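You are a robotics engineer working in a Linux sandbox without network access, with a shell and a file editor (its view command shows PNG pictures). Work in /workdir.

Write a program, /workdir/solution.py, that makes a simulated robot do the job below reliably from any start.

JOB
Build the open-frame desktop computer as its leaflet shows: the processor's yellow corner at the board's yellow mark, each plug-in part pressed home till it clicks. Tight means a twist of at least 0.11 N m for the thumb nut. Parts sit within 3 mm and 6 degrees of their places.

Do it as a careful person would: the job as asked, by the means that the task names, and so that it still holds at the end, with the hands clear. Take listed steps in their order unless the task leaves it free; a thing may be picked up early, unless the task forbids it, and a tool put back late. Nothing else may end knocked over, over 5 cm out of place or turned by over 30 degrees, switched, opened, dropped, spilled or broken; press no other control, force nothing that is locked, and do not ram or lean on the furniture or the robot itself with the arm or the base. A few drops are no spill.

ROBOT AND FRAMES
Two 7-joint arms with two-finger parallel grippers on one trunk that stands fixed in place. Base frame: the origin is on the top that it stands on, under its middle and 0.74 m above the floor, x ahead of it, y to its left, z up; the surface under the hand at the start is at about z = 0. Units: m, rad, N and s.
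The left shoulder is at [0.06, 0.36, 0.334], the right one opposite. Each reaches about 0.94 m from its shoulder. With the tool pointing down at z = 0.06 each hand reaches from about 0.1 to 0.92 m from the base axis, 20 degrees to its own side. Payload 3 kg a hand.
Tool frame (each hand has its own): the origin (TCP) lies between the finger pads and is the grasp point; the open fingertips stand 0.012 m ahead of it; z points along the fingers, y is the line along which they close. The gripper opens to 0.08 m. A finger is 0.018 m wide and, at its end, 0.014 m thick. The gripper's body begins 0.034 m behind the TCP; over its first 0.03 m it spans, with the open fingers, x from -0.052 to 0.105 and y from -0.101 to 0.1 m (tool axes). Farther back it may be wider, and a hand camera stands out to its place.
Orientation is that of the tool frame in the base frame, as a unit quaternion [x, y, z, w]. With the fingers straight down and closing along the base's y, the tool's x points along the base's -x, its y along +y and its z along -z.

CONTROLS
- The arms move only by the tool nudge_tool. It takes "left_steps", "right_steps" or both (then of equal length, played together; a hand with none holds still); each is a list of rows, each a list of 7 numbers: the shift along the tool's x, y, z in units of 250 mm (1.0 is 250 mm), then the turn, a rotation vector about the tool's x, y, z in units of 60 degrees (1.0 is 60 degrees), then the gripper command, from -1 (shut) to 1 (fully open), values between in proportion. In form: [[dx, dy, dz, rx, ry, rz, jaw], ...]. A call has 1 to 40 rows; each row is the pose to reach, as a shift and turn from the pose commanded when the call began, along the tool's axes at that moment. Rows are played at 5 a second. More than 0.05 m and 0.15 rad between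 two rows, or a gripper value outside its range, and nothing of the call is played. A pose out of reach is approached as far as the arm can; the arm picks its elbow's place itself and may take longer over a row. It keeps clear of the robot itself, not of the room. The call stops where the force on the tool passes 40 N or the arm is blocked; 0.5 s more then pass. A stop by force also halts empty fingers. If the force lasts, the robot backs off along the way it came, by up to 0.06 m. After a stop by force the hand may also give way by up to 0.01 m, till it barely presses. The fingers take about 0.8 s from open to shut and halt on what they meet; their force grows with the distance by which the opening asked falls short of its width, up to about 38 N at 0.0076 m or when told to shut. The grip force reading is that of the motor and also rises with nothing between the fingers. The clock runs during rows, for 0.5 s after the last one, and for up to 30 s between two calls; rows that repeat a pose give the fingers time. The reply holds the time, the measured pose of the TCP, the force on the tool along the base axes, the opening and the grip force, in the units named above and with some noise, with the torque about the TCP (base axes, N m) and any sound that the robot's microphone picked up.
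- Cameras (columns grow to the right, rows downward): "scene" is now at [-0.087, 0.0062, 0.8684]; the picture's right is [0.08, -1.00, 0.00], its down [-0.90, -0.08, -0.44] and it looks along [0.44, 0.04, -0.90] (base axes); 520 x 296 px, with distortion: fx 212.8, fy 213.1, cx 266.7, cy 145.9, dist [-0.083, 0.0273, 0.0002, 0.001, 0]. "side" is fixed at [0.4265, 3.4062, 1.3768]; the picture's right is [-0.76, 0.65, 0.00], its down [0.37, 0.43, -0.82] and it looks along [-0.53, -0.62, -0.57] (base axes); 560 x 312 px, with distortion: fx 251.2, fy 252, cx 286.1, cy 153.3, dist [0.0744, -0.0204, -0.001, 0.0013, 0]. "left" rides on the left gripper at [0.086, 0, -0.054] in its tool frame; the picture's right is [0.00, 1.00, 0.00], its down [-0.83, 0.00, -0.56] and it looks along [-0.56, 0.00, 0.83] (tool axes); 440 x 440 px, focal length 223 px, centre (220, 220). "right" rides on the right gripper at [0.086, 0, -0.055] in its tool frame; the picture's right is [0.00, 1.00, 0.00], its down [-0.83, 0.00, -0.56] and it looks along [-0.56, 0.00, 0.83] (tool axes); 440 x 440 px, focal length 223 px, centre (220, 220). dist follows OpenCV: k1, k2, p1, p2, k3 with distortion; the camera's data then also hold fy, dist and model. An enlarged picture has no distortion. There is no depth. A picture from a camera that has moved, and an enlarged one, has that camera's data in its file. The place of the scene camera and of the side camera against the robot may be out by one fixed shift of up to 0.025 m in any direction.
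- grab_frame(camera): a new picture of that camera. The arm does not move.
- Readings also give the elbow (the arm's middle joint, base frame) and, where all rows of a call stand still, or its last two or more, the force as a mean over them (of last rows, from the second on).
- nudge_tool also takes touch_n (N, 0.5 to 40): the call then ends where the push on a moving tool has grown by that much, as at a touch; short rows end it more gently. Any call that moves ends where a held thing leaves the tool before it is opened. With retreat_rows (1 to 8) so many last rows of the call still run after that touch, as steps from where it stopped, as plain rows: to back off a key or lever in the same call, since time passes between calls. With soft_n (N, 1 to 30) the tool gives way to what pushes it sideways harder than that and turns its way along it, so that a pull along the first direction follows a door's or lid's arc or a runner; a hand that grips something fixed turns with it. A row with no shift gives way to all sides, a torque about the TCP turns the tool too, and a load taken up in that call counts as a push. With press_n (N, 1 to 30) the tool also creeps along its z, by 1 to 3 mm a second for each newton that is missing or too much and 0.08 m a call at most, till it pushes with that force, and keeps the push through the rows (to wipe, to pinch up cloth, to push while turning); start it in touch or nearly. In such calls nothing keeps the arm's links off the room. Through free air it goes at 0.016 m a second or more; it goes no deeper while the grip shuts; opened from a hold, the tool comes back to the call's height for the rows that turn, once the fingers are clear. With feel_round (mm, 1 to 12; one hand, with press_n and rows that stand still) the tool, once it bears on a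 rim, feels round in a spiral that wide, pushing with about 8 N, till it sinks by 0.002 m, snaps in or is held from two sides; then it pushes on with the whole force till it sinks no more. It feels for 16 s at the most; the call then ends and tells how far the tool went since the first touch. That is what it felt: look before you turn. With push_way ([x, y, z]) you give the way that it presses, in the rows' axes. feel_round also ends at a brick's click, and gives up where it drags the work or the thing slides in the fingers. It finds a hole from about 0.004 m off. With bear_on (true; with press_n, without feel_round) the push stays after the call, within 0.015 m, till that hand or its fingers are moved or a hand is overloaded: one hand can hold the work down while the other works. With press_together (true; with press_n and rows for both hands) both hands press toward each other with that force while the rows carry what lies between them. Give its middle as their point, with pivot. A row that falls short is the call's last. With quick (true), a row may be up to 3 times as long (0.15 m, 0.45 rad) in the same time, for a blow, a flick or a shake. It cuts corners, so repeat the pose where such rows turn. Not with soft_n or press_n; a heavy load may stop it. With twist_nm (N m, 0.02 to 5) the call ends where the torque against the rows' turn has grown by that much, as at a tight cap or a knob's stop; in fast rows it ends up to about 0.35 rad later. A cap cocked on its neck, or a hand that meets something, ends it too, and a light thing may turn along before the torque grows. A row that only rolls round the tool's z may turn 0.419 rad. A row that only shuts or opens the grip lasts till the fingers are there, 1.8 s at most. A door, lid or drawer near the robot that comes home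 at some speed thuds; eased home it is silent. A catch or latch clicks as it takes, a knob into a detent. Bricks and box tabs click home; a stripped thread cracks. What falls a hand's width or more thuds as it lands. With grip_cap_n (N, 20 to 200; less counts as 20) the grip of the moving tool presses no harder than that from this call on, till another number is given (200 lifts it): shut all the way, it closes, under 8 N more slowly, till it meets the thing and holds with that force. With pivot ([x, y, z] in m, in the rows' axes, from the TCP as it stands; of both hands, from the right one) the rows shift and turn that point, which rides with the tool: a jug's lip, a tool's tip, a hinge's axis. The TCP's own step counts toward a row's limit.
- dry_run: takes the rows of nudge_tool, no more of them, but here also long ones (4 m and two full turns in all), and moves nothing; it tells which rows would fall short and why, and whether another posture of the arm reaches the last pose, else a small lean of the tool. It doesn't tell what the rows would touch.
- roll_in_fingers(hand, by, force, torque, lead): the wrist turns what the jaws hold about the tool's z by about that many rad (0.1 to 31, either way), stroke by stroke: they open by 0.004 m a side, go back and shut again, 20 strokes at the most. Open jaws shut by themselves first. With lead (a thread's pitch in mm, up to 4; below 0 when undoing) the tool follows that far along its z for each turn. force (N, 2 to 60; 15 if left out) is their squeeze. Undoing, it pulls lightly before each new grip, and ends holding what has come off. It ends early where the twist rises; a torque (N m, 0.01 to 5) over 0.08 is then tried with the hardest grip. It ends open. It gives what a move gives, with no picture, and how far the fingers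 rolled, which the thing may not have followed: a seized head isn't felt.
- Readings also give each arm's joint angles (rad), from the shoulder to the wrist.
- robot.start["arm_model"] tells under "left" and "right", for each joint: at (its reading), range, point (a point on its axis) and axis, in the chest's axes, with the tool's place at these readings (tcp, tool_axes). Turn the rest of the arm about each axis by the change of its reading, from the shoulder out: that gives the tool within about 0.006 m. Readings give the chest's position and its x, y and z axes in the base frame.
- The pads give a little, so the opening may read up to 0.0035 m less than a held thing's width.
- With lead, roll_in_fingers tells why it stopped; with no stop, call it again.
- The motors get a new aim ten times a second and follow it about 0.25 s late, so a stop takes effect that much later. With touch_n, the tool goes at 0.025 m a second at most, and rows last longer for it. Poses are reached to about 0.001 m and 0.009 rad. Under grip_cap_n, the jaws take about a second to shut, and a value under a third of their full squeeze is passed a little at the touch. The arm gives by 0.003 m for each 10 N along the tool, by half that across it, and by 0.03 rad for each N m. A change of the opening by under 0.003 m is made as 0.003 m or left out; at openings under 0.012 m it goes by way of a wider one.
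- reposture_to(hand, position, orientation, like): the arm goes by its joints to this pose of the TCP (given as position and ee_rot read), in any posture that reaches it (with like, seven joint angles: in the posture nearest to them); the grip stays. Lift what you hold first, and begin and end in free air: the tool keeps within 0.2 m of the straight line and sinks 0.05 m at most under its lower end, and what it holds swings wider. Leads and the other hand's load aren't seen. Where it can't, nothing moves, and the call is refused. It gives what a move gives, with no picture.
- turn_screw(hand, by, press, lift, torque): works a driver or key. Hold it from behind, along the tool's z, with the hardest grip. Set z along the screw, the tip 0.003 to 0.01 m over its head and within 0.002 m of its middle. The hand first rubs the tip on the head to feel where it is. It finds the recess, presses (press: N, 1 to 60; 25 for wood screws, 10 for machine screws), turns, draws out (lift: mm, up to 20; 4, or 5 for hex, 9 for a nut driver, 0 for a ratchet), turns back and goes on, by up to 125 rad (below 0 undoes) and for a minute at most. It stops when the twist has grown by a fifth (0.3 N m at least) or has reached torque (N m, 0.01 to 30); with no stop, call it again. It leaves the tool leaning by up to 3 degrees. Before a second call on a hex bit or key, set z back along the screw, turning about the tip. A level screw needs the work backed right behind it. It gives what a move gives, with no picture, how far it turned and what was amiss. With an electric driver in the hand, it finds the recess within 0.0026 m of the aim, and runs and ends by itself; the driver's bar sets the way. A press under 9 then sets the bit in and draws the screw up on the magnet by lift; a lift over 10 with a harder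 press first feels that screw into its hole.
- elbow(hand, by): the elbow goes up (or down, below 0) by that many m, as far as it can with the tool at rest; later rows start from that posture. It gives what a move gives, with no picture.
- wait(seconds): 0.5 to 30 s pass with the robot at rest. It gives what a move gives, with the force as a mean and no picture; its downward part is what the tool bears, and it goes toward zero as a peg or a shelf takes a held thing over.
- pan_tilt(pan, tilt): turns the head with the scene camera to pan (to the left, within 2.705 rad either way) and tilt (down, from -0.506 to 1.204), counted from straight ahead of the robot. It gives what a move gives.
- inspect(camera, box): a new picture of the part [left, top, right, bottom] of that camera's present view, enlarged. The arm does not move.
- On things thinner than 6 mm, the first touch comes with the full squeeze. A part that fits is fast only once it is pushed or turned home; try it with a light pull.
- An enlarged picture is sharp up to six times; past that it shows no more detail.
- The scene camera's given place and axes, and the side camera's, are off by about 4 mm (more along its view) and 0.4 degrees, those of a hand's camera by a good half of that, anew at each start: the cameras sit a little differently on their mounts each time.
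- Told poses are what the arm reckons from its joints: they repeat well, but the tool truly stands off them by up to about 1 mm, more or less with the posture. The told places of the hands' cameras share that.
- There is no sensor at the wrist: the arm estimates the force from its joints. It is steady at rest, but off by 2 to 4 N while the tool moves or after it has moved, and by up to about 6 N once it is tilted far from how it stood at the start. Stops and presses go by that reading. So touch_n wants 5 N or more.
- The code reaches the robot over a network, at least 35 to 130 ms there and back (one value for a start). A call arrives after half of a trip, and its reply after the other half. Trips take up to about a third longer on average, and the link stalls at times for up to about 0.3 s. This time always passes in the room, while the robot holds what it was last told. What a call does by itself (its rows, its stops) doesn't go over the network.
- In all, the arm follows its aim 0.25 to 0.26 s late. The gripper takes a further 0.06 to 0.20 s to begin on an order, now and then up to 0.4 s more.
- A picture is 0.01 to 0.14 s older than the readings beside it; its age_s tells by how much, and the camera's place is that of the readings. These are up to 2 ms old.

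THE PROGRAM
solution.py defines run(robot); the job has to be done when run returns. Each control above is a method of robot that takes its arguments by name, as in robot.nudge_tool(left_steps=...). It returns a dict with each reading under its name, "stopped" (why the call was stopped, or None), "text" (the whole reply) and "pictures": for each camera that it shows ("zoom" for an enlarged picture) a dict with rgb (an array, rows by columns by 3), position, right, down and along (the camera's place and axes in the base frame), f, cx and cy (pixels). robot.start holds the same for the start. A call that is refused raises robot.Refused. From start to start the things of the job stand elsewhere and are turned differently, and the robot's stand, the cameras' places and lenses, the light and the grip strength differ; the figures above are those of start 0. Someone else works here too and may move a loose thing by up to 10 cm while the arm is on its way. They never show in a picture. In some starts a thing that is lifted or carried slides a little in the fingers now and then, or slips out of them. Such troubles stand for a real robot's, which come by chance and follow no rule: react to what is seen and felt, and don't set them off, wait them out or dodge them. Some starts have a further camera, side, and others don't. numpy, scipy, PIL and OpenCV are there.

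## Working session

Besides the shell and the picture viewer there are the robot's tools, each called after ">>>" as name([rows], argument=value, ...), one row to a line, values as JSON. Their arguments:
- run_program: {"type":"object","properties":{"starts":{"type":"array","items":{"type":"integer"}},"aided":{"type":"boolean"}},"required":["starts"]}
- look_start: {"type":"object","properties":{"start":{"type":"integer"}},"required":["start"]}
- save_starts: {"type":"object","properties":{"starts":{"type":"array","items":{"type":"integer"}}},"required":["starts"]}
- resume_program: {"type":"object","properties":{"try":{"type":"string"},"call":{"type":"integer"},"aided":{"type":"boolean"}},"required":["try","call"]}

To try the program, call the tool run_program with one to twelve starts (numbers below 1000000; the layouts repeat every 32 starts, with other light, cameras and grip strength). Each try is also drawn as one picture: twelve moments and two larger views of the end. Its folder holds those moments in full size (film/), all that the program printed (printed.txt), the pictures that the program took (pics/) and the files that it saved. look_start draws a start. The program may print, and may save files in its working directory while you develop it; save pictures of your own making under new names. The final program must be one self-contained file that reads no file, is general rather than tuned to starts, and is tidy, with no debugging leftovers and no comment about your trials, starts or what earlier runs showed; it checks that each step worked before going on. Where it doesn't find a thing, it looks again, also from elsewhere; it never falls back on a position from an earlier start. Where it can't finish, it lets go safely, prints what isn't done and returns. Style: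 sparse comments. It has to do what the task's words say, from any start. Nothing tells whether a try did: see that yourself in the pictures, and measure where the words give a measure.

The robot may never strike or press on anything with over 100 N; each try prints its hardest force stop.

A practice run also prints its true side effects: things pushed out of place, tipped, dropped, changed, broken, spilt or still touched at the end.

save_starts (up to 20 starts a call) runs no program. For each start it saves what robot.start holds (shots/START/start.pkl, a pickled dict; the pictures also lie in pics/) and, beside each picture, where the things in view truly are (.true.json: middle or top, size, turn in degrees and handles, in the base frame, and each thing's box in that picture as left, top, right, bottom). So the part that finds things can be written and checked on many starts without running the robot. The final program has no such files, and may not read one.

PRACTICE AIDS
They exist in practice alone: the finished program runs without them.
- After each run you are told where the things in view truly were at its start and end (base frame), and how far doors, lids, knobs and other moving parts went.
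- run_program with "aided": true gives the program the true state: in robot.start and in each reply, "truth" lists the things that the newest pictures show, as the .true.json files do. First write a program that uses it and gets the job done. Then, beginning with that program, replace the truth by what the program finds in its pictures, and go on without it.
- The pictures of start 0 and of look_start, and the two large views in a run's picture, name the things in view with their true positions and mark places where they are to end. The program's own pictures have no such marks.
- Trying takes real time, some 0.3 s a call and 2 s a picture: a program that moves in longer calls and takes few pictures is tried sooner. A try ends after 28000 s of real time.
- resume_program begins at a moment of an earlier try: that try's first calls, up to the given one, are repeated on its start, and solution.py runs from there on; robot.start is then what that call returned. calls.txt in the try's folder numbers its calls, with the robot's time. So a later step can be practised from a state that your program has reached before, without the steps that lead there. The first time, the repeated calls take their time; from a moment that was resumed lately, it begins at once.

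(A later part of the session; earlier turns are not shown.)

```bash
cd /workdir && cat dev/p2_find.py dev/p2_parts.py dev/p2_stray.py
```

```text
# ---------------------------------------------------------------- finding parts in a picture

TABLE, GOLD, FINS = (PAINTS.index(p) for p in ('table', 'gold', 'fins'))


def paint_distance(tones, paint):
    """Squared distance from a paint, which may look paler or stronger, and darker or brighter, than it is."""
    hue, grey = TONES[paint, 1:] - TONES[TABLE, 1:], tones[..., 1:3] - TONES[TABLE, 1:]
    strong = norm(hue)
    share = np.clip(grey @ hue / (strong ** 2 + 1e-6), 0.5, 1.3)
    off = norm(grey - share[..., None] * hue, axis=-1) / (0.1 + 0.12 * strong)
    glare = (tones[..., 0] > 5.25) & (paint == GOLD)
    return np.minimum(np.where(glare, 1.0, 9.0),
                      off ** 2 + ((tones[..., 0] - TONES[paint, 0]) / (0.3 + 0.45 * min(strong, 1.0))) ** 2)


def likeness(tones, paint, under):
    """From -1 to 1: is this tone rather the paint, or what would be seen there without it?"""
    if paint == FINS:
        return np.clip(np.minimum(2 * np.log(tones[..., 3] / 1.7), 3 - 0.5 * paint_distance(tones, paint)), -1, 1)
    other = np.zeros(tones.shape[:-1])
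    for p in np.unique(under):
        other = np.where(under == p, paint_distance(tones, p), other)
    return np.clip((np.minimum(other, 6.0) - paint_distance(tones, paint)) / 4, -1, 1)


class Sight:
    """A view with the light taken out, judged by the things known to be in it."""

    def __init__(self, view):
        self.view = view
        u, v = np.meshgrid(*(np.arange(2, n, 5.0) for n in view.size))
        uv = np.stack([u, v], -1)
        far, paint, _, which = view.cast(uv.reshape(-1, 2), view.others)
        self.far, self.under = far.reshape(u.shape), np.where(which < 0, TABLE, paint).reshape(u.shape)
        light = view.sample(uv, 1.5) - TONES[self.under]
        self.light = np.stack([median_filter(light[..., k], 27, mode='mirror') for k in range(3)], -1)
        cast = np.median(light[..., 1:], (0, 1))
        self.light[..., 1:] = self.light[..., 1:].clip(cast - 0.15, cast + 0.15)
        rough = cv2.GaussianBlur(np.abs(view.tones(0.6)[..., 0] - view.tones(2.0)[..., 0]), (0, 0), 2.0)[2::5, 2::5]
        self.rough = (rough + 1e-3) / (percentile_filter(rough, 20, 27, mode='mirror') + 2e-3)

    def cell(self, uv):
        j, i = np.moveaxis(np.clip(np.round((uv - 2) / 5).astype(int), 0, np.array(self.under.shape[::-1]) - 1), -1, 0)
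        return i, j

    def at(self, uv):
        i, j = self.cell(uv)
        return np.concatenate([self.view.sample(uv) - self.light[i, j], self.rough[i, j, None]], -1), self.under[i, j]

    def painted(self, shape, T):
        """How well the faces of the shape at pose T show their paints, and what share of it is in sight."""
        corners = self.view.project(apply(T, shape.points))
        uv = np.random.default_rng(0).uniform(corners.min(0), corners.max(0), (900, 2))
        whole = (self.view.cast(uv, [(shape, T)])[3] == 0).sum()
        uv = uv[self.view.inside(uv)]
        _, paint, normal, which = self.view.cast(uv, [(shape, T)] + self.view.others)
        tones, under = self.at(uv)
        weight = (which == 0) * (0.3 + np.maximum(normal[:, 2], 0))
        total, count = 0.0, 1e-6
        for p in np.unique(paint[(which == 0) & TELLING[paint]]):
            w = weight * (paint == p)
            total += w @ likeness(tones, p, under) / np.sqrt(w.sum())
            count += np.sqrt(w.sum())
        return total / count, (which == 0).sum() / (whole + 1)


class TopView:
    """A picture redrawn as a map of the bench, on which outlines are looked for."""
    LEVEL = 10.0

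    def __init__(self, sight, grain, bounds):
        self.sight, self.grain, view = sight, grain, sight.view
        corners = view.on_level(np.array([(0, 0), (0, 1), (1, 0), (1, 1)]) * view.size, self.LEVEL)[:, :2]
        self.origin = np.maximum(corners.min(0), bounds[0])
        counts = np.maximum((np.minimum(corners.max(0), bounds[1]) - self.origin) // grain, 4).astype(int)
        x, y = np.meshgrid(*(np.arange(2 * n) * grain / 2 for n in counts), indexing='ij')
        uv = view.project(np.stack([x + self.origin[0], y + self.origin[1], 0 * x + self.LEVEL], -1))
        self.seen = view.inside(uv)[::2, ::2]
        self.tones, self.under = sight.at(uv[::2, ::2])
        dx, dy = np.gradient(cv2.GaussianBlur(view.sample(uv), (0, 0), 0.7), axis=(0, 1))
        steps = [soft(2 * norm(dx * np.cos(a) + dy * np.sin(a), axis=-1)) for a in np.arange(8, dtype=np.float32) * np.pi / 8]
        self.layers = {k: self.seen * cv2.dilate(steps[k] - 0.6 * steps[k - 4], np.ones((3, 3)))[::2, ::2] for k in range(8)}

    def layer(self, key):
        if key not in self.layers:
            self.layers[key] = (self.seen * likeness(self.tones, PAINTS.index(key), self.under)).astype(np.float32)
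        return self.layers[key]

    def matches(self, part, rest, most):
        """The best few poses of the part as it lies that way up, each with a score."""
        T, points, angles, paints, weights = stencil(part, rest)
        eye = self.sight.view.T[:3, 3]
        flat = points[:, :2] * ((eye[2] - self.LEVEL) / (eye[2] - points[:, 2:])) / self.grain
        pad = int(norm(flat, axis=1).max()) + 2
        layers = {key: np.pad(self.layer(key), pad) for key in [*range(8), *set(paints)]}
        span = 360 / max(1, part.turns) if abs(rest[2, 2]) > 0.9 else 360
        count = 1 if part.turns == 0 and abs(rest[2, 2]) > 0.9 else int(np.clip(pad * 2.6, 24, 90) * span / 360)
        (n, m), scores = self.seen.shape, []
        for yaw in np.arange(count) * span / count:
            keys = np.round((angles + yaw) / 22.5).astype(int) % 8
            total = np.zeros((n, m), np.float32)
            for (i, j), key, w in zip(np.round(flat @ pose(rz=yaw)[:2, :2].T).astype(int) + pad, [*keys, *paints], weights):
                total += w * layers[key][i:i + n, j:j + m]
            scores.append(total)
        best, turn = np.max(scores, 0), np.argmax(scores, 0)
        tops = np.argwhere((best >= cv2.dilate(best, np.ones((7, 7)))) & self.seen)
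        found = []
        for i, j in sorted(tops, key=lambda ij: -best[ij[0], ij[1]])[:most]:
            spot = np.r_[self.origin + self.grain * np.array([i, j]), self.LEVEL]
            spot = eye + (spot - eye) * (eye[2] - np.median(points[:, 2])) / (eye[2] - self.LEVEL)
            found.append((best[i, j], pose(spot[0], spot[1], rz=turn[i, j] * span / count) @ T))
        return found


def level_under(point, things):
    down = np.array([[0.0, 0.0, -1.0]])
    drops = [shape.cast(apply(inv(T), (point[0], point[1], 900)), down @ T[:3, :3])[0][0] for shape, T in things]
    return 900 - min(drops + [900])


def spot(top, part, rests):
    """Places where the part seems to lie in one of these ways, as (score, pose)."""
    sight, view, found = top.sight, top.sight.view, []
    for rest in rests:
        for match, T in top.matches(part, rest, 4 if part.turns else 8):
            middle, eye = apply(T, part.shape.middle), view.T[:3, 3]
            level = level_under(middle, view.others)
            if match < 0.42 or level > 16:
                continue
            T = shifted(T, *((eye - middle) * level / (eye[2] - middle[2])))
            spin = 5 if part.turns or abs(rest[2, 2]) < 0.9 else 0
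            fit = refine(part.shape, T, [view], (3, 3, 2, 1, 1, spin), 'table', pose(*apply(T, part.shape.middle)),
                         top.grain * np.array([1.5, 1.0, 0.7, 0.6]))
            paints, share = sight.painted(part.shape, fit.T)
            if share > 0.45:
                middle, height = apply(fit.T, part.shape.middle), apply(T, part.shape.middle)[2]
                middle = eye + (middle - eye) * (eye[2] - height) / (eye[2] - middle[2])
                T = pose(*middle, rz=yaw_of(fit.T @ inv(T))) @ pose(*-apply(T, part.shape.middle)) @ T
                found.append((0.5 * match + (0.4 * fit.score + 0.15 * paints) * share, T))
    return sorted(found, key=lambda pair: -pair[0])


def laid(part, rest):
    points = apply(rest, part.shape.points)
    low, high = points.min(0), points.max(0)
    return shifted(rest, -(low[0] + high[0]) / 2, -(low[1] + high[1]) / 2, -low[2])


def stencil(part, rest):
    """Edge points with their directions and face points with their paints, as seen from straight above."""
    T, rng = laid(part, rest), np.random.default_rng(1)
    f = 200 * 2000 / part.radius
    view = View(dict(rgb=np.zeros((440, 440, 3)), f=f, cx=220, cy=220), pose(0.1, 0.1, 2000, rx=180))
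    outline = Outline(part.shape, T, view, 'table', 3000)
    edges = np.searchsorted(np.cumsum(outline.weight), (np.arange(56) + 0.5) / 56 * outline.weight.sum())
    uv = rng.uniform(20, 420, (3000, 2))
    far, paint, _, which = view.cast(uv, [(part.shape, T)])
    faces, shares = [], []
    for p in np.unique(paint[(which == 0) & TELLING[paint]]):
        ids = np.flatnonzero((paint == p) & (which == 0))
        faces += list(ids[:round(0.4 * np.sqrt(len(ids)))])
    points = np.vstack([apply(T, outline.points[edges]), view.T[:3, 3] + view.rays(uv[faces]) * far[faces, None]])
    angles = np.degrees(np.arctan2(-outline.across[edges, 1], outline.across[edges, 0]))
    weights = np.r_[np.full(56, 1 / 56), np.full(len(faces), 0.5 / max(1, len(faces)))].astype(np.float32)
    return T, points, angles, [PAINTS[p] for p in paint[faces]], weights


# ---------------------------------------------------------------- the parts
# Each has its origin under its middle, with x to the right, y to the rear and z up as the leaflet draws it.

SIGNS = list(itertools.product((-1, 1), (-1, 1)))
UPRIGHT, UPSIDE_DOWN = [pose()], [pose(rx=180)]
ON_X, ON_Y = [pose(ry=90), pose(ry=-90)], [pose(rx=90), pose(rx=-90)]
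ANY_WAY = UPRIGHT + UPSIDE_DOWN + ON_X + ON_Y
FLIPS, QUARTERS = [pose(rx=180), pose(ry=180), pose(rz=180)], [pose(rz=90), pose(rz=180), pose(rz=270)]
STUDS = [(76 * x, 76 * y) for x, y in SIGNS]
BOARD_ON_STAND = 23.0


class Part:
    """`body`: the box to grip; `turns`: its symmetry about z (0 if round); `rests`: how it is laid out;
    `rivals`: turns about its middle that leave it looking nearly the same."""

    def __init__(self, name, solids, body=None, turns=1, rests=UPRIGHT, rivals=(), step=1.5):
        self.name, self.shape, self.turns = name, Shape(solids, step), turns
        self.body = None if body is None else np.reshape(body, (3, 2)).astype(float)
        self.rests = list(rests)
        self.rivals = [pose(*self.shape.middle) @ turn @ pose(*-self.shape.middle) for turn in rivals]
        self.radius = self.shape.radius

    def balls(self, T):
        """Balls that cover the part at pose T."""
        counts = np.ceil(self.shape.half / 14).astype(int)
        cell = self.shape.half / counts
        middles = list(itertools.product(*((2 * np.arange(n) + 1 - n) * c for n, c in zip(counts, cell))))
        return np.c_[apply(T, self.shape.middle + middles), np.full(len(middles), norm(cell))]


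def block(x, y, a, b, z0, z1, paint, **more):
    return box(x - a, x + a, y - b, y + b, z0, z1, paint, **more)


def socket(x, y, a, b, top, wall, paint, foot=0.0):
    return [block(x, y, a, b, foot, top, paint), block(x, y, a - wall, b - wall, top, top + 0.02, 'mouth')]


def ring(r, height, paint):
    return [lathe(0, 0, [(r - 0.5, 0), (r, 0.5), (r, height - 0.5), (r - 0.5, height)], paint, 32, crease=50),
            disc(0, 0, 2.8, height + 0.03, 'mouth', 20, weight=0.4), disc(0, 0, 2.8, -0.01, 'mouth', 20, weight=0.4)]


def corner_mark(x, y, z):
    return prism([(x, y), (x + 12, y), (x, y + 12)], z, z + 0.05, 'yellow')


def board_solids():
    solids = [block(0, 0, 85, 85, -3, 0, 'pcb'), box(-85, -60.3, -51.2, 56, -0.5, 30, 'steel', bevel=0.6),
              block(-14, -47, 43, 10.7, 0, 3, 'black'), block(-10, 12, 23.75, 23.75, 0, 3, 'black'),
              block(-10, 12, 17.1, 17.1, 0, 3.05, 'gold'), corner_mark(-41.35, -19.33, 0)]
    solids += [disc(x, y, 5.5, 0.03, 'gold') for x, y in STUDS]
    for row in [(-36, 73, 13.4, 3.7, 7, 1.6, 'black'), (4, 73, 9.15, 5.4, 12, 1.8, 'steel'),
                (35, 4, 3.5, 66, 7.4, 1.55, 'black'), (56, 4, 3.5, 66, 7.4, 1.55, 'black'),
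                (77, 4, 6.5, 27, 12, 1.85, 'cream'), (76, -46, 5.35, 7.9, 9, 1.6, 'black'),
                (-11, -71, 45, 3.9, 11.5, 2.1, 'cream')]:
        solids += socket(*row)
    for a, b in SIGNS:
        solids += [block(-10 + 22.85 * a, 12 + 18.05 * b, 1.45, 6.25, 3, 5.9, 'steel'),
                   block(-10 + 18.05 * a, 12 + 22.85 * b, 6.25, 1.45, 3, 5.9, 'steel'),
                   block(-14 + 38.2 * a, -47 + 12.15 * b, 6.1, 0.85, 0, 7.3, 'black')]
    for a in (-1, 1):
        solids += [block(-14 + 43.05 * a, -47, 1.25, 13, 0, 7.3, 'black'),
                   lathe(-10, 12 + 36.5 * a, [(1.8, 0), (1.8, 17), (0.8, 19)], 'gold', 12)]
    for y in range(-12, 44, 11):
        solids += [block(-52.4, y, 3.25, 3.25, 0, 6, 'frame'), lathe(-45, y, [(2.5, 0), (2.5, 5.7)], 'steel', 12)]
    return solids


def holder_solids():
    solids = [prism(rounded(-115, 115, -117.5, 117.5, 6), 0, 8, 'rack')]
    for x, y, a, b, top in [(-88, 35, 6.5, 68.5, 15), (-50, 35, 6.5, 68.5, 15), (-5, 60, 8.8, 29.3, 18),
                            (85, 73, 15.4, 6, 14), (85, 25, 11.4, 7.5, 18), (0, -97.3, 59.5, 3.4, 19.5)]:
        solids.append(block(x, y, a, b, 8, top, 'rack'))
    return solids + socket(35, -12, 8, 10.4, 15.5, 5.2, 'rack', 8) + socket(-20, -85, 47.5, 6.7, 17, 5.4, 'rack', 8)


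LEAFLET = Part('leaflet', [block(0, 148.5, 210, 148.5, -2, 0, 'white').moved(pose(rx=63))], step=6)
MAT = Part('mat', [box(-620, 630, -900, 0, -2, 0, 'table')], step=6)
FOOTING = Part('robot', [lathe(0, 0, [(54, 0), (54, 20), (44, 70)], 'frame'), box(-80, 68, -30, 30, 60, 135, 'black')] + [
    solid.moved(pose(60, y)) for y in (-360, 360) for solid in (
        prism([(14, -96), (14, 96), (-140, -74), (-140, 74)], 0, 16, 'white'),
        Solid([(*p, z) for x, r, z in ((0, 74, 0), (0, 74, 30), (0, 57, 140), (-90, 66, 0), (-90, 60, 95))
               for p in circle(x, 0, r)], 'white'),
        lathe(0, 0, [(58, 140), (58, 333)], 'white'))], step=5)
FRAME = Part('frame', [prism(rounded(-107.1, 107.1, -107.1, 107.1, 11.6), 1.6, 11.9, 'frame'),
                       box(-100.4, 100.4, -105.3, -97.4, 12, 12.2, 'stripe')]
             + [lathe(x, y, [(2.1, 12), (2.1, 36.7), (1.05, 38.2)], 'white', 16) for x, y in STUDS], step=2)
STUD = Part('stud', [lathe(0, 0, [(2.1, 0), (2.1, 7.7), (1.05, 9.2)], 'white')], step=0.5)
HOLDER = Part('card holder', holder_solids(), step=2.5)
PAD = Part('processor block', [block(0, 0, 16, 26, 0, 14, 'white', bevel=0.6)], turns=2)
REST = Part('board rest', [block(0, 0, 60, 60, 0, 20, 'white', weight=0.01)])
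BOARD = Part('main board', board_solids(), (-85, -60.3, -51.2, 56, 7, 30))
SPACER = Part('spacer', ring(6, 14, 'gold'), (-6, 6, -6, 6, 0, 14), 0, step=0.7)
NUT = Part('thumb nut', ring(7.95, 10, 'red'), (-8, 8, -8, 8, 0, 10), 0, step=0.7)
DRIVE = Part('drive', [block(0, 0, 40, 9.9, 0, 2.1, 'black'), block(0, 0, 40, 9.8, 2.1, 9, 'teal')]
             + [block(0, 4.5 * k, 40, 0.78, 9, 12.8, 'teal') for k in range(-2, 3)],
             (-40, 40, -10, 10, 0, 12.8), 2)
PROCESSOR = Part('processor', [block(0, 0, 20, 20, 0, 1.4, 'pcb'), block(0, 0, 16.5, 16.5, 1.4, 4.5, 'steel', bevel=0.35),
                               corner_mark(-15, -15, 4.5)],
                 (-16.5, 16.5, -16.5, 16.5, 1.4, 4.5), rivals=QUARTERS, step=1)
STICK = Part('boot stick', [block(0, 0, 6, 2.3, 0, 10, 'steel'), block(0, 0, 9, 4, 9.5, 41.8, 'yellow', bevel=1.2)],
             (-9, 9, -4, 4, 11, 42), 2, rivals=FLIPS[:1], step=1)
WIRELESS = Part('wireless card', [block(0, 0, 10.5, 0.8, 0, 4, 'gold'), block(0, 0, 10.5, 0.8, 4, 32, 'green'),
                                  box(-9.4, 9.4, -3.1, -0.8, 9, 28, 'steel')],
                (-10.4, 10.4, -3.2, 0.8, 8, 32), rivals=FLIPS, step=1)
SINK = Part('heat sink', [block(3.06 * k, 0, 0.55, 28, 8, 34, 'fins', weight=1.0 if abs(k) == 9 else 0.25) for k in range(-9, 10)]
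            + [block(0, 0, 28, 28, 4.3, 8, 'fins'), block(0, 0, 18, 18, 0, 4.3, 'steel', weight=0),
               block(0, 0, 8, 42.5, 4.3, 7.4, 'steel')]
            + [disc(0, y, 2.75, 7.43, 'mouth', 16) for y in (-36.5, 36.5)]
            + [lathe(23.5 * a, 23.5 * b, [(1.4, 34), (1.4, 39), (1, 40)], 'steel', 12) for a, b in SIGNS],
            (-28, 28, -28, 28, 8, 34), 2)
FAN = Part('fan', [block(0, 0, 28, 28, 0, 14, 'orange'), disc(0, 0, 25.8, 14.03, 'black', 48),
                   disc(0, 0, 25.8, -0.01, 'black', 48), block(0, 0, 26, 1.5, -0.1, 0, 'orange'), block(0, 0, 1.5, 26, -0.1, 0, 'orange')]
           + [disc(23.5 * a, 23.5 * b, 2.1, z, 'mouth', 12) for a, b in SIGNS for z in (14.03, -0.01)],
           (-28, 28, -28, 28, 0, 14), 4)
MEMORY = Part('memory module', [block(0, 0, 0.7, 63, 0, 4, 'gold'), block(0, 0, 0.7, 63, 4, 7, 'pcb'),
                                block(0, 0, 3, 66.5, 6.3, 33.8, 'red'), box(-3.25, 3.25, 29.8, 62.3, 27, 34, 'white')],
              (-3, 3, -66, 66, 7, 33.7), rivals=FLIPS)
POWER = Part('power module', [block(0, 0, 3.4, 24, 0, 11, 'black'), block(0, 0, 4.5, 25, 10.5, 40, 'purple', bevel=0.6)],
             (-4.5, 4.5, -25, 25, 11, 40), 2, rivals=FLIPS[:1])
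BUTTON = Part('power button', [block(0, 0, 2.45, 5, 0, 8, 'black'), block(0, 0, 7.9, 7.9, 7.9, 24, 'white', bevel=0.8),
                               lathe(0, 0, [(5.4, 24), (5.4, 25.5)], 'green')],
              (-8, 8, -8, 8, 8, 24), 2, ON_X[:1] + ON_Y[:1], QUARTERS[:1], step=0.8)
CARD = Part('graphics card', [box(-58, 92, -0.8, 1.8, 9, 66, 'black'), block(0, 0, 42, 0.8, 4.2, 9, 'black'),
                              box(-42, -31.1, -0.8, 0.8, 0, 4.2, 'gold'), box(-28.9, 42, -0.8, 0.8, 0, 4.2, 'gold'),
                              box(-54, 90, -17, -0.8, 11, 65.5, 'blue', bevel=0.8), box(-59.3, -58, -17, 1.8, 9, 70, 'steel')],
            (-54, 90, -17, 1.8, 9, 66), 1, ON_Y[:1])

IN_HOLDER = [(MEMORY, pose(-88, 35, 9)), (MEMORY, pose(-50, 35, 9)), (POWER, pose(-5, 60, 9)),
             (STICK, pose(85, 25, 9)), (WIRELESS, pose(85, 73, 9))]
STOCKED = Part('card holder', HOLDER.shape.solids + [s.moved(T) for part, T in IN_HOLDER for s in part.shape.solids], step=2.5)


# ---------------------------------------------------------------- finding a part that may lie any way up

class Relief:
    """The heights of the known things, on a grid over the bench."""
    GRAIN = 2.0

    def __init__(self, things, bounds):
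        self.origin = bounds[0]
        x, y = np.meshgrid(*(np.arange(a, b, self.GRAIN) for a, b in bounds.T), indexing='ij')
        self.points = np.stack([x, y, 0 * x], -1)
        for shape, T in things:
            corners = apply(T, shape.points)[:, :2]
            under = ((self.points[..., :2] > corners.min(0)) & (self.points[..., :2] < corners.max(0))).all(-1)
            eye = np.r_[corners.mean(0), 1e5]
            rays = unit(self.points[under] * (1, 1, 0) - eye)
            far = shape.cast(apply(inv(T), eye), rays @ T[:3, :3])[0]
            self.points[under, 2] = np.maximum(self.points[under, 2], eye[2] + rays[:, 2] * far)
        self.heights = cv2.erode(self.points[..., 2].astype(np.float32), np.ones((3, 3)))

    def gap(self, P):
        """How far each set of points could sink."""
        i, j = np.moveaxis(np.round((P[..., :2] - self.origin) / self.GRAIN).astype(int), -1, 0)
        return (P[..., 2] - self.heights[i.clip(0, len(self.heights) - 1), j.clip(0, self.heights.shape[1] - 1)]).min(-1)


@functools.lru_cache(None)
def skin(part):
    """Points spread over the part, from its middle, with their paints and their normals scaled by area."""
    half, rows = part.shape.half, []
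    counts = np.ceil(2 * half / np.sqrt(half @ np.roll(half, 1) / 28)).astype(int).clip(2)
    for axis, side in itertools.product(range(3), (-1, 1)):
        cuts = [(2 * np.arange(n) + 1 - n) / n * h if k != axis else [0] for k, (n, h) in enumerate(zip(counts, half))]
        way, cell = side * np.eye(3)[axis], np.delete(2 * half / counts, axis).prod()
        rays = unit(np.array(list(itertools.product(*cuts))) - 1e5 * way)
        far, paint, _ = part.shape.cast(part.shape.middle + 1e5 * way, rays)
        rows += [np.r_[1e5 * way + d * ray, cell * way, p] for d, ray, p in zip(far, rays, paint) if np.isfinite(d)]
    rows = np.array(rows, np.float32)
    return rows[:, :3], rows[:, 3:6], rows[:, 6].astype(int)


class Trace:
    """Where in a view each of a part's paints shows better than the known things explain."""

    def __init__(self, view, part):
        sight, self.view = Sight(view), view
        uv = np.stack(np.meshgrid(*(np.arange(0, n, 2.0) for n in view.size)), -1)
        tones, under = sight.at(uv)
        under = np.where(KNOWN[under], under, PAINTS.index('black'))
        other = np.min([np.where(cv2.dilate(np.uint8(under == p), np.ones((5, 5))), paint_distance(tones, p), 6)
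                        for p in np.unique(under)], 0)
        self.far = sight.far[sight.cell(uv)]
        self.maps = np.zeros((len(PAINTS), *under.shape), np.float32)
        for p in np.unique(part.shape.paint[KNOWN[part.shape.paint]]):
            self.maps[p] = np.clip((other - paint_distance(tones, p)) / 4, -1, 1) * min(1.0, 0.4 + norm(TONES[p, 1:]))
        if FINS in part.shape.paint:
            self.maps[FINS] = 0.6 * cv2.morphologyEx(np.float32(likeness(tones, FINS, under)), cv2.MORPH_OPEN, np.ones((8, 8)))

    def cells(self, P):
        """The points' places in the maps, and whether they are in sight."""
        uv = self.view.project(P)
        j, i = np.moveaxis((uv / 2 + 0.5).astype(int).clip(0, np.array(self.far.shape[::-1]) - 1), -1, 0)
        return i, j, self.view.inside(uv) & (norm(P - self.view.T[:3, 3], axis=-1) < self.far[i, j] + 6)


def traces_on(relief, traces, part):
    """The places where the part's paints show most."""
    P = relief.points + (0, 0, 1.5 * part.shape.half.min())
    total, count = np.zeros(P.shape[:2]), 0.7
    for trace in traces:
        i, j, seen = trace.cells(P)
        total, count = total + seen * trace.maps.max(0)[i, j], count + seen
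    size = int(np.sort(part.shape.half)[1] / relief.GRAIN) * 2 + 1
    heat = cv2.GaussianBlur(total / count * (P[..., 2] < 110), (0, 0), size / 3)
    tops = np.argwhere(heat >= cv2.dilate(heat, np.ones((2 * size + 1, 2 * size + 1))))
    return [P[i, j] for i, j in sorted(tops, key=lambda ij: -heat[ij[0], ij[1]])[:6] if heat[i, j] > 0.25 * heat.max()]


def shown(traces, part, R, middles):
    """How well the part's paints show if it is turned by each of R about each of these middles."""
    points, normals, paints = skin(part)
    P, total = points @ R.transpose(0, 2, 1) + middles[:, None], 0.0
    for trace in traces:
        i, j, seen = trace.cells(P)
        area = np.maximum(0, (unit(trace.view.T[:3, 3] - middles)[:, None] @ R)[:, 0] @ normals.T)
        total += (seen * area * trace.maps[paints, i, j]).sum(1)
    return total / (np.abs(normals).sum() / 6 * max(1, len(traces)))


def settle(relief, traces, part, place, reach, count=1500):
    """Lets many poses round the place compete; gives the best for each way up as (score, pose)."""
    traces = [trace for trace in traces if trace.cells(place + (0, 0, 20))[2]][:4]
    rng, lying = np.random.default_rng(0), Rotation.from_matrix([T[:3, :3] for T in ANY_WAY])

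    def judged(turns, spots):
        R = turns.as_matrix().astype(np.float32)
        middles = spots - np.outer(relief.gap(skin(part)[0] @ R.transpose(0, 2, 1) + spots[:, None] * (1, 1, 0)), (0, 0, 1))
        unlikely = 0.006 * np.abs(spots[:, 2]) + 0.03 * (1 - np.abs(R[:, 2]).max(1)) ** 0.5
        return shown(traces, part, R, middles) - unlikely, middles

    turns = Rotation.from_rotvec(np.outer(rng.uniform(0, 7, 3 * count), (0, 0, 1))) * lying[rng.integers(6, size=3 * count)]
    turns = Rotation.from_rotvec(rng.normal(size=(3 * count, 3)) * rng.choice((0, 0.3), (3 * count, 1))) * turns
    spots = np.r_[place[:2], 0] + rng.normal(size=(3 * count, 3)) * (reach / 2, reach / 2, 0)
    for spread in 0.2 * 0.72 ** np.arange(8):
        scores, _ = judged(turns, spots)
        ups = (turns.as_matrix()[:, 2] @ lying.as_matrix()[:, 2].T).argmax(1)
        best = np.concatenate([ids[np.argsort(-scores[ids])[:int(100 * spread) + 2]] for ids in map(np.flatnonzero, ups == np.c_[:6])])
        heirs, noise = np.resize(best, count), rng.normal(size=(count, 6)) * spread * (np.c_[:count] >= len(best))
        noise *= rng.random((count, 6)) < 0.6
        turns = Rotation.from_rotvec(noise[:, :3] * min(2, 35 / part.radius + 0.4)) * turns[heirs]
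        spots = spots[heirs] + noise[:, 3:] * (20 + part.radius / 4)
    turns, spots = turns[:len(best)], spots[:len(best)]
    (scores, middles), found = judged(turns, spots), []
    for k in np.argsort(-scores):
        T = pose(*middles[k]) @ twist(np.r_[0, 0, 0, turns[k].as_rotvec(degrees=True)]) @ pose(*-part.shape.middle)
        if all(T[2, :3] @ other[2, :3] < 0.9 for _, other in found):
            found.append((scores[k], T))
    return found


def flattened(relief, part, T):
    """The pose next to T in which the part lies level on what is under it."""
    middle, up = apply(T, part.shape.middle), np.eye(3)[np.abs(T[2, :3]).argmax()] * np.sign(T[2, :3])
    if part.turns == 0 and abs(T[2, 2]) < 0.7:
        up = unit(T[2, :3] * (1, 1, 0))
    turn = Rotation.align_vectors([(0, 0, 1)], [T[:3, :3] @ up])[0].as_rotvec(degrees=True)
    T = pose(*middle) @ twist(np.r_[0, 0, 0, turn]) @ pose(*-middle) @ T
    return shifted(T, z=-relief.gap(apply(T, np.vstack([part.shape.points, part.shape.middle + skin(part)[0]]))))


def pin_down(relief, views, part, place, hints=()):
    """The part's pose from close views of the place, with a score; `hints` are poses that it may well have."""
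    traces, starts, options = [Trace(view, part) for view in views], [], []
    found = settle(relief, traces, part, place, 6 + part.radius / 3)
    for guess in [T for score, T in found[:4] if score > 0.5 * found[0][0]]:
        for T in [guess] + [guess @ turn for turn in part.rivals if (guess @ turn)[2, :3] @ guess[2, :3] > 0.7]:
            level = flattened(relief, part, T)
            starts.append((T, (3, 3, 0), (3, 3, 3, 6, 6, 5), 0))
            if near(level @ pose(*part.shape.middle), T @ pose(*part.shape.middle), 7, 25):
                starts.append((level, (3, 3, 0), (3, 3, 0.4, 0, 0, 5), 0.06))
    starts += [(turned(T, apply(T, part.shape.middle), rz=turn), (4.5, 4.5, 6), (3, 3, 3, 2, 2, 3), 0.04)
               for T in hints for turn in (0, -4, 4)]
    for T, spans, free, bonus in starts:
        fit = search(part.shape, [T], views, grid(spans, 1.5), free, 'table', 1.6, pose(*apply(T, part.shape.middle)))
        paints = shown(traces, part, fit.T[None, :3, :3], apply(fit.T, [part.shape.middle]))[0]
        options.append((fit.score + bonus + 0.5 * paints - 0.3 * off_colour(part.shape, fit.T, views), fit.T))
        log('    option', paints, fit.score, options[-1][0], bonus, show(fit.T))  #dbg
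    return max(options, key=lambda option: option[0], default=(0, None))
```

```bash
cd /workdir && cat dev/p3_arm.py dev/p4_hand.py
```

```text
# ---------------------------------------------------------------- arm postures and paths

MOUNT = pose(86.0, 0, -54.5) @ pose(ry=-34.1) @ pose(rz=90)
SHOULDERS = np.array([(60.0, 360.0), (60.0, -360.0)])
HAND_BALLS = np.array([(0, y, -68, 38) for y in (-68, -23, 23, 68)] + [(82, 0, -66, 33), (45, 0, -88, 22), (-38, 0, -63, 26)]
                      + [(0, y, -9, 21) for y in (-48, -16, 16, 48)], float)


def hand_down(x, y, z, yaw=0.0, lean=0.0):
    """Fingers down, the camera toward the robot at yaw 0; a lean of 34 has the camera look straight down."""
    return pose(x, y, z, rz=yaw) @ pose(ry=180 + lean)


def beads(a, b, radius):
    n = int(norm(np.subtract(b, a)) / radius) + 2
    return np.c_[np.linspace(a, b, n), np.full(n, radius)]


STAND = np.vstack([beads((5, 0, 120), (-160, 0, 830), 22), beads((-80, 0, 100), (42, 0, 100), 35),
                   [(0, 0, 30, 54), (-120, 0, 890, 75)]]
                  + [np.r_[beads((x, y, 110), (x, y, 260), 78), beads((x - 5, y, 35), (x - 80, y, 35), 80)]
                     for x, y in SHOULDERS])


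class Chain:
    """One arm's kinematics, with balls that cover its links."""

    def __init__(self, model, chest):
        self.at, self.limits = np.array(model['at']), np.array(model['range'])
        self.points = P = apply(chest, 1000 * np.array(model['point']))
        self.axes = A = unit(np.array(model['axis']))
        tool = pose(*(1000 * np.array(model['tcp'])))
        tool[:3, :3] = Rotation.from_matrix(np.array(model['tool_axes']).T).as_matrix()
        self.tool = chest @ tool
        self.K = np.array([np.cross(np.eye(3), a) for a in A])
        fore = A[4] * np.sign(A[4] @ (P[4] - P[3]))
        balls = [(0, P[0] + s * A[1], 62) for s in (-55, 55)]
        balls += [(2, P[0] + t * (P[2] - P[0]), 60) for t in (0.3, 0.55, 0.8)]
        balls += [(2, P[3] + s * A[3], 62) for s in (-55, 55)]
        balls += [(4, P[4] - d * fore, 60) for d in (320, 250, 190)]
        balls += [(4, P[4] - d * fore + s * A[5], r) for d, r in ((125, 42), (62, 46), (0, 52)) for s in (-55, 55)]
        balls += [(6, apply(self.tool, (0, 0, -d)), 48) for d in (250, 187, 125)]
        balls += [(6, apply(self.tool, b[:3]), b[3]) for b in HAND_BALLS]
        self.link, self.middles, self.radii = (np.array(column) for column in zip(*balls))

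    def links(self, Q):
        d = (np.atleast_2d(Q) - self.at)[..., None, None]
        L = np.tile(np.eye(4), (len(d), 7, 1, 1))
        L[..., :3, :3] += np.sin(d) * self.K + (1 - np.cos(d)) * (self.K @ self.K)
        L[..., :3, 3] = self.points - (L[..., :3, :3] @ self.points[..., None])[..., 0]
        for i in range(1, 7):
            L[:, i] = L[:, i - 1] @ L[:, i]
        return L

    def tools(self, Q):
        return self.links(Q)[:, 6] @ self.tool

    def balls(self, Q, load=()):
        load = np.reshape(load, (-1, 4))
        L = self.links(Q)[:, np.r_[self.link, np.full(len(load), 6)]]
        middles = np.vstack([self.middles, apply(self.tool, load[:, :3])])
        return (L[..., :3, :3] @ middles[..., None])[..., 0] + L[..., :3, 3], np.r_[self.radii, load[:, 3]]

    def solve(self, T, Q, swing=None, rounds=45):
        """Joint angles for T from each seed in Q; `swing` asks for the elbow that far out of the upright plane."""
        Q = np.array(Q, float)
        swing = np.full(len(Q), np.nan) if swing is None else swing
        side = unit(np.cross((0, 0, 1), T[:3, 3] - 200 * T[:3, 2] - self.points[0]))
        for i in range(rounds + 1):
            L = self.links(Q)
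            F = L[:, 6] @ self.tool
            a = (L[..., :3, :3] @ self.axes[..., None])[..., 0]
            p = (L[..., :3, :3] @ self.points[..., None])[..., 0] + L[..., :3, 3]
            error = np.c_[(T[:3, 3] - F[:, :3, 3]) / 300,
                          Rotation.from_matrix(T[:3, :3] @ F[:, :3, :3].transpose(0, 2, 1)).as_rotvec()]
            if i == rounds:
                return Q, norm(error, axis=1) < 1.5e-3
            asked = np.isfinite(swing) * (0.4 if i < rounds - 10 else 0.0)
            row = (np.cross(a, p[:, 3:4] - p) @ side) * (np.arange(7) < 3) / 300 * asked[:, None]
            J = np.concatenate([np.cross(a, F[:, None, :3, 3] - p) / 300, a, row[..., None]], 2)
            error = np.c_[error, asked * (np.nan_to_num(swing) - (p[:, 3] - self.points[0]) @ side) / 300]
            for _ in range(2):
                step = np.linalg.solve(J @ J.transpose(0, 2, 1) + 2e-4 * np.eye(7), J @ error[..., None])[..., 0]
                stuck = ((Q <= self.limits[:, 0] + 0.03) & (step < 0)) | ((Q >= self.limits[:, 1] - 0.03) & (step > 0))
                if not stuck.any():
                    break
                J = J * ~stuck[..., None]
            step *= np.minimum(1, 0.4 / (norm(step, axis=1, keepdims=True) + 1e-9))
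            Q = np.clip(Q + step, self.limits[:, 0] + 0.03, self.limits[:, 1] - 0.03)

    def postures(self, T, near, spare=0):
        way = T[:3, 3] - 200 * T[:3, 2] - self.points[0]
        heading = np.arctan2(way[1], way[0]) * self.axes[0, 2]
        seeds = [(s, heading, 0.25, 0, 2.3, 0, 0.9, roll) for s in (0, -90, 90, -190, 190) for roll in (-2.6, -0.8, 1.0)]
        loose = np.vstack([near, np.random.default_rng(spare).uniform(*self.limits.T, (spare, 7))])
        seeds = np.vstack([seeds, np.c_[np.full(len(loose), np.nan), loose]])
        Q, solved = self.solve(T, seeds[:, 1:], seeds[:, 0])
        return Q[solved]

    def strain(self, Q):
        margin = np.minimum(Q - self.limits[:, 0], self.limits[:, 1] - Q)
        wanted = np.array([0.3, 0.3, 0.3, 0.14, 0.3, 0.3, 0.3])
        elbow = self.balls(Q)[0][:, 5:7, 2].mean(1)
        return (3 * (np.maximum(0, 1 - margin / wanted) ** 2).sum(1) + 0.35 * np.abs(Q[:, [2, 4]]).sum(1)
                + np.maximum(0, 560 - elbow) / 200)


def box_distance(P, T, half):
    d = np.abs(apply(inv(T), P)) - half
    return norm(np.maximum(d, 0), axis=-1) + np.minimum(d.max(-1), 0)


def ball_distance(P, balls):
    square = (P * P).sum(-1)[..., None] + (balls[:, :3] ** 2).sum(1) - 2 * P @ balls[:, :3].T
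    return (np.sqrt(np.maximum(square, 0)) - balls[:, 3]).min(-1)


class Space:
    """What an arm has to keep off: the room's boxes, the things' boxes, the robot's stand and the other arm."""

    def __init__(self, chain, room, things, other, load=()):
        self.chain, self.room, self.things, self.load = chain, room, things, load
        self.balls = np.vstack([STAND, np.reshape(other, (-1, 4))])

    def clearance(self, Q, in_transit=True):
        B, r = self.chain.balls(Q, self.load)
        P, r = B[:, 2:], r[2:]
        hand = len(self.chain.radii) - len(HAND_BALLS) - 2
        own = ball_distance(P[:, 5:], self.balls) - r[5:] - 20 * (np.arange(5, len(r)) < hand + 7)
        far = ball_distance(P[:, :5], self.balls[np.abs(self.balls[:, 1] - self.chain.points[0, 1]) > 1]) - r[:5]
        upper = norm(P[:, hand - 3:, None] - B[:, None, :5], axis=-1).min(2) - 60 - r[hand - 3:]
        wrist = norm(P[:, 8:hand, None] - B[:, None, :3], axis=-1).min(2) - 90 - r[8:hand]
        free = np.min([box_distance(P, *b) for b in self.room], 0) - r
        low = np.min([P[..., 2]] + [box_distance(P, *b) for b in self.things], 0) - r
        if not in_transit:
            own, free, low = own[:, :hand - 5], free[:, :hand + 7], low[:, :hand]
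        return np.hstack([own, far, upper, wrist, free, low]).min(1)

    def passable(self, a, b, margin):
        return self.clearance(np.linspace(a, b, int(np.abs(b - a).max() / 0.03) + 2)).min() > margin

    def path(self, a, b, seed=0):
        margin = min(18.0, self.clearance(np.array([a, b])).min() - 2.0)
        if self.passable(a, b, margin):
            return [a, b]
        rng = np.random.default_rng(seed)
        trees = [[(a, None)], [(b, None)]]
        for k in range(900):
            middle = a + rng.uniform() * (b - a)
            aim = np.clip(middle + rng.normal(size=7) * min(1.2, 0.15 + k / 150), *(self.chain.limits.T + [[0.1], [-0.1]]))
            tips = []
            for tree in (trees if k % 2 else trees[::-1]):
                node = min(tree, key=lambda n: norm(n[0] - aim))
                line = np.linspace(node[0], aim, int(np.abs(aim - node[0]).max() / 0.03) + 2)
                blocked = np.flatnonzero(self.clearance(line) <= margin)
                if len(blocked):
                    if blocked[0] < 6:
                        break
                    aim = line[blocked[0] - 3]
                tree.append((aim, node))
                tips.append((tree[-1], not len(blocked)))
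            if len(tips) == 2 and tips[1][1]:
                halves = [[], []]
                for half, (node, _) in zip(halves, tips if k % 2 else tips[::-1]):
                    while node:
                        half.append(node[0])
                        node = node[1]
                return self.shortened(halves[0][::-1] + halves[1][1:], margin)
        return None

    def shortened(self, path, margin):
        for _ in range(2):
            points = [q for a, b in zip(path, path[1:]) for q in np.linspace(a, b, 4)[:-1]] + [path[-1]]
            path, i = [points[0]], 0
            while i < len(points) - 1:
                i = next((j for j in range(len(points) - 1, i + 1, -1) if self.passable(points[i], points[j], margin)), i + 1)
                path.append(points[i])
            path = path[::-1]
        return path


# ---------------------------------------------------------------- one arm with its hand and camera

# Stretches of a pad's outline: both ends and the way out of the pad.
PAD_EDGES = np.array([((8.8, 2.5, 9.3), (8.8, 8, 9.3), (0, 0, 1)), ((8.8, 9.5, 7.5), (8.8, 9.5, -3), (0, 1, 0)),
                      ((-8, 2.5, -6.2), (-8, 7, -6.2), (0, 0, -1)), ((-0.6, 8.1, -6.2), (-6.6, 8.1, -6.2), (0, 1, 0))])


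@functools.lru_cache(None)
def hand_shape(opening):
    camera, stalk = [(93, -49), (71, -62), (85, -85), (108, -70)], [(20, -88), (25, -102), (75, -66), (82, -80)]
    solids = [box(-21, 21, -101, 101, -125, -34, 'finger'), box(-52, -20, -17, 17, -82, -45, 'finger')]
    solids += [Solid([(x, y, z) for x, z in side for y in (-16, 16)], 'finger') for side in (camera, stalk)]
    outline = [(9, 0, 12), (9, 14, 12), (9, 0, -5), (10.5, 25, -22), (10.5, 25, -34), (10.5, 11, -34)]
    return Shape(solids + [Solid([(a * x, side * (opening / 2 + y), z) for x, y, z in outline for a in (-1, 1)], 'finger')
                           for side in (-1, 1)], step=4)


@functools.lru_cache(None)
def finger_shape(opening):
    return Shape(hand_shape(opening).solids[-2:], step=4)


def clearance(shape, T, things):
    """How far the shape at pose T keeps off these (shape, pose) pairs, counted up to 6 mm."""
    least, back = 6.0, inv(T)
    middles = apply(back, [S[:3, :3] @ other.middle + S[:3, 3] for other, S in things])
    for apart, (other, S) in zip(shape.distance(middles), things):
        if apart < other.radius + least:
            corners = apply(inv(S) @ T, shape.points)
            low, high = corners.min(0) - least, corners.max(0) + least
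            if (low < other.middle + other.half).all() and (high > other.middle - other.half).all():
                edges = other.edges[:, other.edges[2] > low[2]].T
                least = min(least, other.distance(corners).min(), shape.distance(apply(back @ S, edges)).min(initial=least))
    return least


def camera_pose(picture):
    T = pose(*(1000 * np.array(picture['position'])))
    T[:3, :3] = Rotation.from_matrix(np.c_[picture['right'], picture['down'], picture['along']]).as_matrix()
    return T


def pad_shift(view, tool, opening):
    """How far the dark finger pads seem to stand off their place, in the tool's axes, and how well they showed."""
    ends = np.array([(edge + np.outer((1, 1, 0), (0, opening / 2, 0))) * (1, side, 1) for edge in PAD_EDGES for side in (-1, 1)])
    a, b, out = (view.project(apply(tool, P)) for P in (ends[:, 0], ends[:, 1], ends[:, 0] + ends[:, 2]))
    across = unit(b - a) @ np.array([[0.0, 1.0], [-1.0, 0.0]])
    across = (across * np.sign((across * (out - a)).sum(1, keepdims=True)))[:, None]
    points, best = np.linspace(ends[:, 0], ends[:, 1], 8), np.zeros(3)
    for span, grain, step in (10, 0.8, 3.0), (1.6, 0.2, 1.2), (0.4, 0.05, 1.0):
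        shifts = best + grid((span, span, 1.4 * span), grain) @ MOUNT[:3, :3].T
        uv = view.project(apply(tool, points[:, :, None] + shifts))
        inner, outer = (view.sample(uv + k * step * across, 0.7 * step)[..., 0] for k in (-1, 1))
        rise = (np.exp(outer) - np.exp(inner)).mean(0)
        if step > 2:
            scores = (np.clip(outer - inner, -0.4, 0.6) - 0.3 * inner).mean((0, 1))
        else:
            scores = (rise / (np.abs(rise).max(1, keepdims=True) + 2)).mean(0)
        best = shifts[scores.argmax()]
    return best, scores.max()


def hand_looking(eye, target, yaw=0.0):
    along = unit(np.subtract(target, eye))
    right = unit(np.cross(pose(rz=yaw)[:3, 0], along))
    T = pose(*eye)
    T[:3, :3] = np.c_[right, np.cross(along, right), along]
    return T @ inv(MOUNT)


class Arm:
    """`T` is the tool's measured pose, `aim` its commanded one, `camera` the camera's true pose on the tool."""

    def __init__(self, robot, side, bench):
        self.robot, self.side, self.bench = robot, side, bench
        self.chain = Chain(robot.start['arm_model'][side], pose(*(1000 * np.array(robot.start['chest position']))))
        self.home = hand_down(260, self.chain.points[0, 1], 480)
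        self.jaw, self.other = 80.0, None
        self.read(robot.start)
        self.aim = self.T
        self.camera = inv(self.T) @ camera_pose(robot.start['pictures'][side])

    def read(self, reply):
        def value(name):
            return np.array(reply[f'{self.side}_{name}'], float)
        self.T = pose(*(1000 * value('position')))
        self.T[:3, :3] = Rotation.from_quat(value('ee_rot')).as_matrix()
        self.q, self.width = value('joint angles'), 1000 * float(value('grip_width'))
        self.force, self.moment, self.squeeze = value('contact_force'), value('moment'), float(value('finger_force'))
        self.stopped, self.text = reply['stopped'], reply['text']
        self.bench.clicks += any(line.startswith('heard') and 'snap' in line for line in self.text.split('\n'))

    @property
    def held(self):
        return next((thing for thing in self.bench.things if thing.on is self), None)

    def play(self, rows, **options):
        """Runs through rows of (pose, opening); tells whether it got to the end."""
        steps = [[*(untwist(inv(self.aim) @ T) / np.repeat([250, 60], 3)).tolist(), float(jaw) / 40 - 1] for T, jaw in rows]
        self.read(self.robot.nudge_tool(**{self.side + '_steps': steps}, **options))
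        poses, self.jaw = [self.aim] + [T for T, _ in rows], rows[-1][1]
        arrived = not self.stopped and 'out of reach' not in self.text
        if "row's line" in self.text:
            line = [a @ twist(k * untwist(inv(a) @ b)) for a, b in zip(poses, poses[1:]) for k in np.linspace(0, 1, 30)]
            self.aim = min(line, key=lambda T: norm((T - self.T) * (60, 60, 60, 1)))
        else:
            self.aim = poses[-1] if arrived and 'press_n' not in options else self.T
        self.check_hold()
        return arrived

    def check_hold(self):
        if self.held and self.jaw == 0 and (self.width < 0.7 or 'left the tool' in self.text):
            raise Lost

    def rows(self, a, b, step=25.0):
        d = untwist(inv(a) @ b)
        n = int(max(norm(d[:3]) / step, norm(d[3:]) / 6)) + 1
        return [(a @ twist(d * (k + 1) / n), self.jaw) for k in range(n)]

    def move(self, *goals, step=25.0, **options):
        rows = [row for a, b in zip((self.aim, *goals), goals) for row in self.rows(a, b, step)]
        return all(self.play(rows[i:i + 40], **options) for i in range(0, len(rows), 40))

    def open_to(self, opening):
        self.play([(self.aim, min(opening, 80.0))])

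    @property
    def load(self):
        return self.held.part.balls(self.held.local) if self.held else ()

    def space(self, other=None, hands=True):
        """With the other arm at the joint angles `other`; its hand counts only with `hands`."""
        P, r = self.other.chain.balls(self.other.q if other is None else other, self.other.load)
        count = None if hands else len(self.chain.radii) - len(HAND_BALLS) - 1
        return Space(self.chain, self.bench.room, self.bench.boxes(), np.c_[P[0], r][:count], self.load)

    def posture(self, T, space, in_transit=True, thorough=True):
        """The least awkward joint angles for T, with their cost."""
        best = np.inf, None
        for spare in (0, 60, 300) if thorough else (0,):
            Q = self.chain.postures(T, self.q, spare)
            if len(Q):
                free = space.clearance(Q, in_transit)
                cost = self.chain.strain(Q) + np.maximum(0, 30 - free) / 15 + 0.1 * np.abs(Q - self.q).max(1)
                cost[free < 0] = np.inf
                best = min(best, (cost.min(), Q[cost.argmin()]), key=lambda pair: pair[0])
            if best[0] < 3:
                break
        return best

    def go(self, T, q=None):
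        """A planned move through free air."""
        space = self.space()
        q = self.posture(T, space)[1] if q is None else q
        if q is None:
            return False
        for attempt in range(3):
            self.rise(40 * attempt)
            path = space.path(self.q, q, attempt)
            if path and self.follow(path, T):
                return True
        log('go failed', self.side, show(T), path is None)  #dbg
        return False

    def follow(self, path, T):
        stops = [q for a, b in zip(path, path[1:]) for q in np.linspace(a, b, int(np.abs(b - a)[:6].max() / 1.2) + 2)[1:]]
        for q, goal in zip(stops, [*self.chain.tools(stops)[:-1], T]):
            try:
                self.read(self.robot.reposture_to(hand=self.side, position=(goal[:3, 3] / 1000).tolist(), like=q.tolist(),
                                                  orientation=Rotation.from_matrix(goal[:3, :3]).as_quat().tolist()))
            except self.robot.Refused:
                return False
            self.aim = self.T if self.stopped else goal
            self.check_hold()
            if self.stopped:
                return False
        return True

    def lifted(self, T, q, space, least=0.0, way=(0, 0, 1)):
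        """The first pose on the way up from T that is clear of all things, with its joint angles."""
        best = -np.inf, T, q
        for height in np.arange(least, least + 141, 10):
            above = shifted(T, *(height * np.array(way)))
            (q,), (solved,) = self.chain.solve(above, [q], rounds=12)
            free = space.clearance(q)[0] - height / 40
            if solved and free > best[0]:
                best = free, above, q
            if not solved or free + height / 40 > 20:
                break
        return best

    def glide(self, *goals):
        """Short moves through free air that keep the arm's posture."""
        for T in goals:
            (q,), (solved,) = self.chain.solve(T, [self.q], rounds=20)
            if not (solved and self.follow([self.q, q], T) or self.move(T)):
                return False
        return True

    def rise(self, least=0.0):
        outward = unit(min(self.aim[:2, 3] - SHOULDERS, key=norm))
        for way in (0, 0, 1), (*(0.7 * outward), 0.7):
            free, above, _ = self.lifted(self.aim, self.q, self.space(), least, way)
            if gap(above, self.aim)[0] > 1:
                self.glide(above)
            if free > 0:
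                break

    def park(self):
        if gap(self.T, self.home)[0] > 20 and not self.go(self.home):
            raise Trouble(f'the {self.side} arm found no way back')

    def look(self, zoom=1.0, at=None):
        middle = np.array([220.0, 220.0])
        if at is not None:
            P = apply(inv(self.T @ MOUNT), at)
            middle = np.clip(middle + 223 * P[:2] / max(P[2], 1), 220 / zoom, 440 - 220 / zoom)
        frame = np.clip(np.r_[middle - 220 / zoom, middle + 220 / zoom], 0, 440)
        self.read(self.robot.wait(seconds=0.5))
        self.check_hold()
        picture = self.robot.inspect(camera=self.side, box=frame.tolist())['pictures']['zoom']
        view = View(picture, self.T @ self.camera)
        for arm in self, self.other:
            view.moving[arm] = (finger_shape if arm is self else hand_shape)(round(arm.width)), arm.T
            if arm.held:
                view.moving[arm.held] = arm.held.part.shape, arm.held.T
        return view

    def calibrate(self):
        """Finds where the camera truly sits from a picture of the fingers."""
        self.open_to(50)
        found = []
        for lean in 0, -12, 10, -25:
            if self.go(self.home @ pose(ry=lean)):
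                shift, score = pad_shift(self.look(2.1, apply(self.T, (4, 0, 2))), self.T, self.width)
                log('calibration', self.side, shift, score)  #dbg
                found += [shift] * int(score > 0.6)
                agreed = [other for other in found if norm(other - shift) < 0.6]
                if len(agreed) > 1:
                    self.camera = shifted(self.camera, *-np.mean(agreed, 0))
                    return
        raise Trouble(f'the {self.side} camera does not show the fingers well enough')

    def frame_on(self, points, margin):
        """A picture that just takes in these points."""
        P = apply(inv(self.T @ MOUNT), points)
        uv = P[:, :2] / np.maximum(P[:, 2:], 20)
        low, high = np.maximum(uv.min(0), -0.98), np.minimum(uv.max(0), 0.98)
        half = (high - low).max() / 2 + margin / np.median(P[:, 2])
        view = self.look(np.clip(0.98 / half, 1, 6), apply(self.T @ MOUNT, 100 * np.r_[(low + high) / 2, 1]))
        view.close = True
        return view
```

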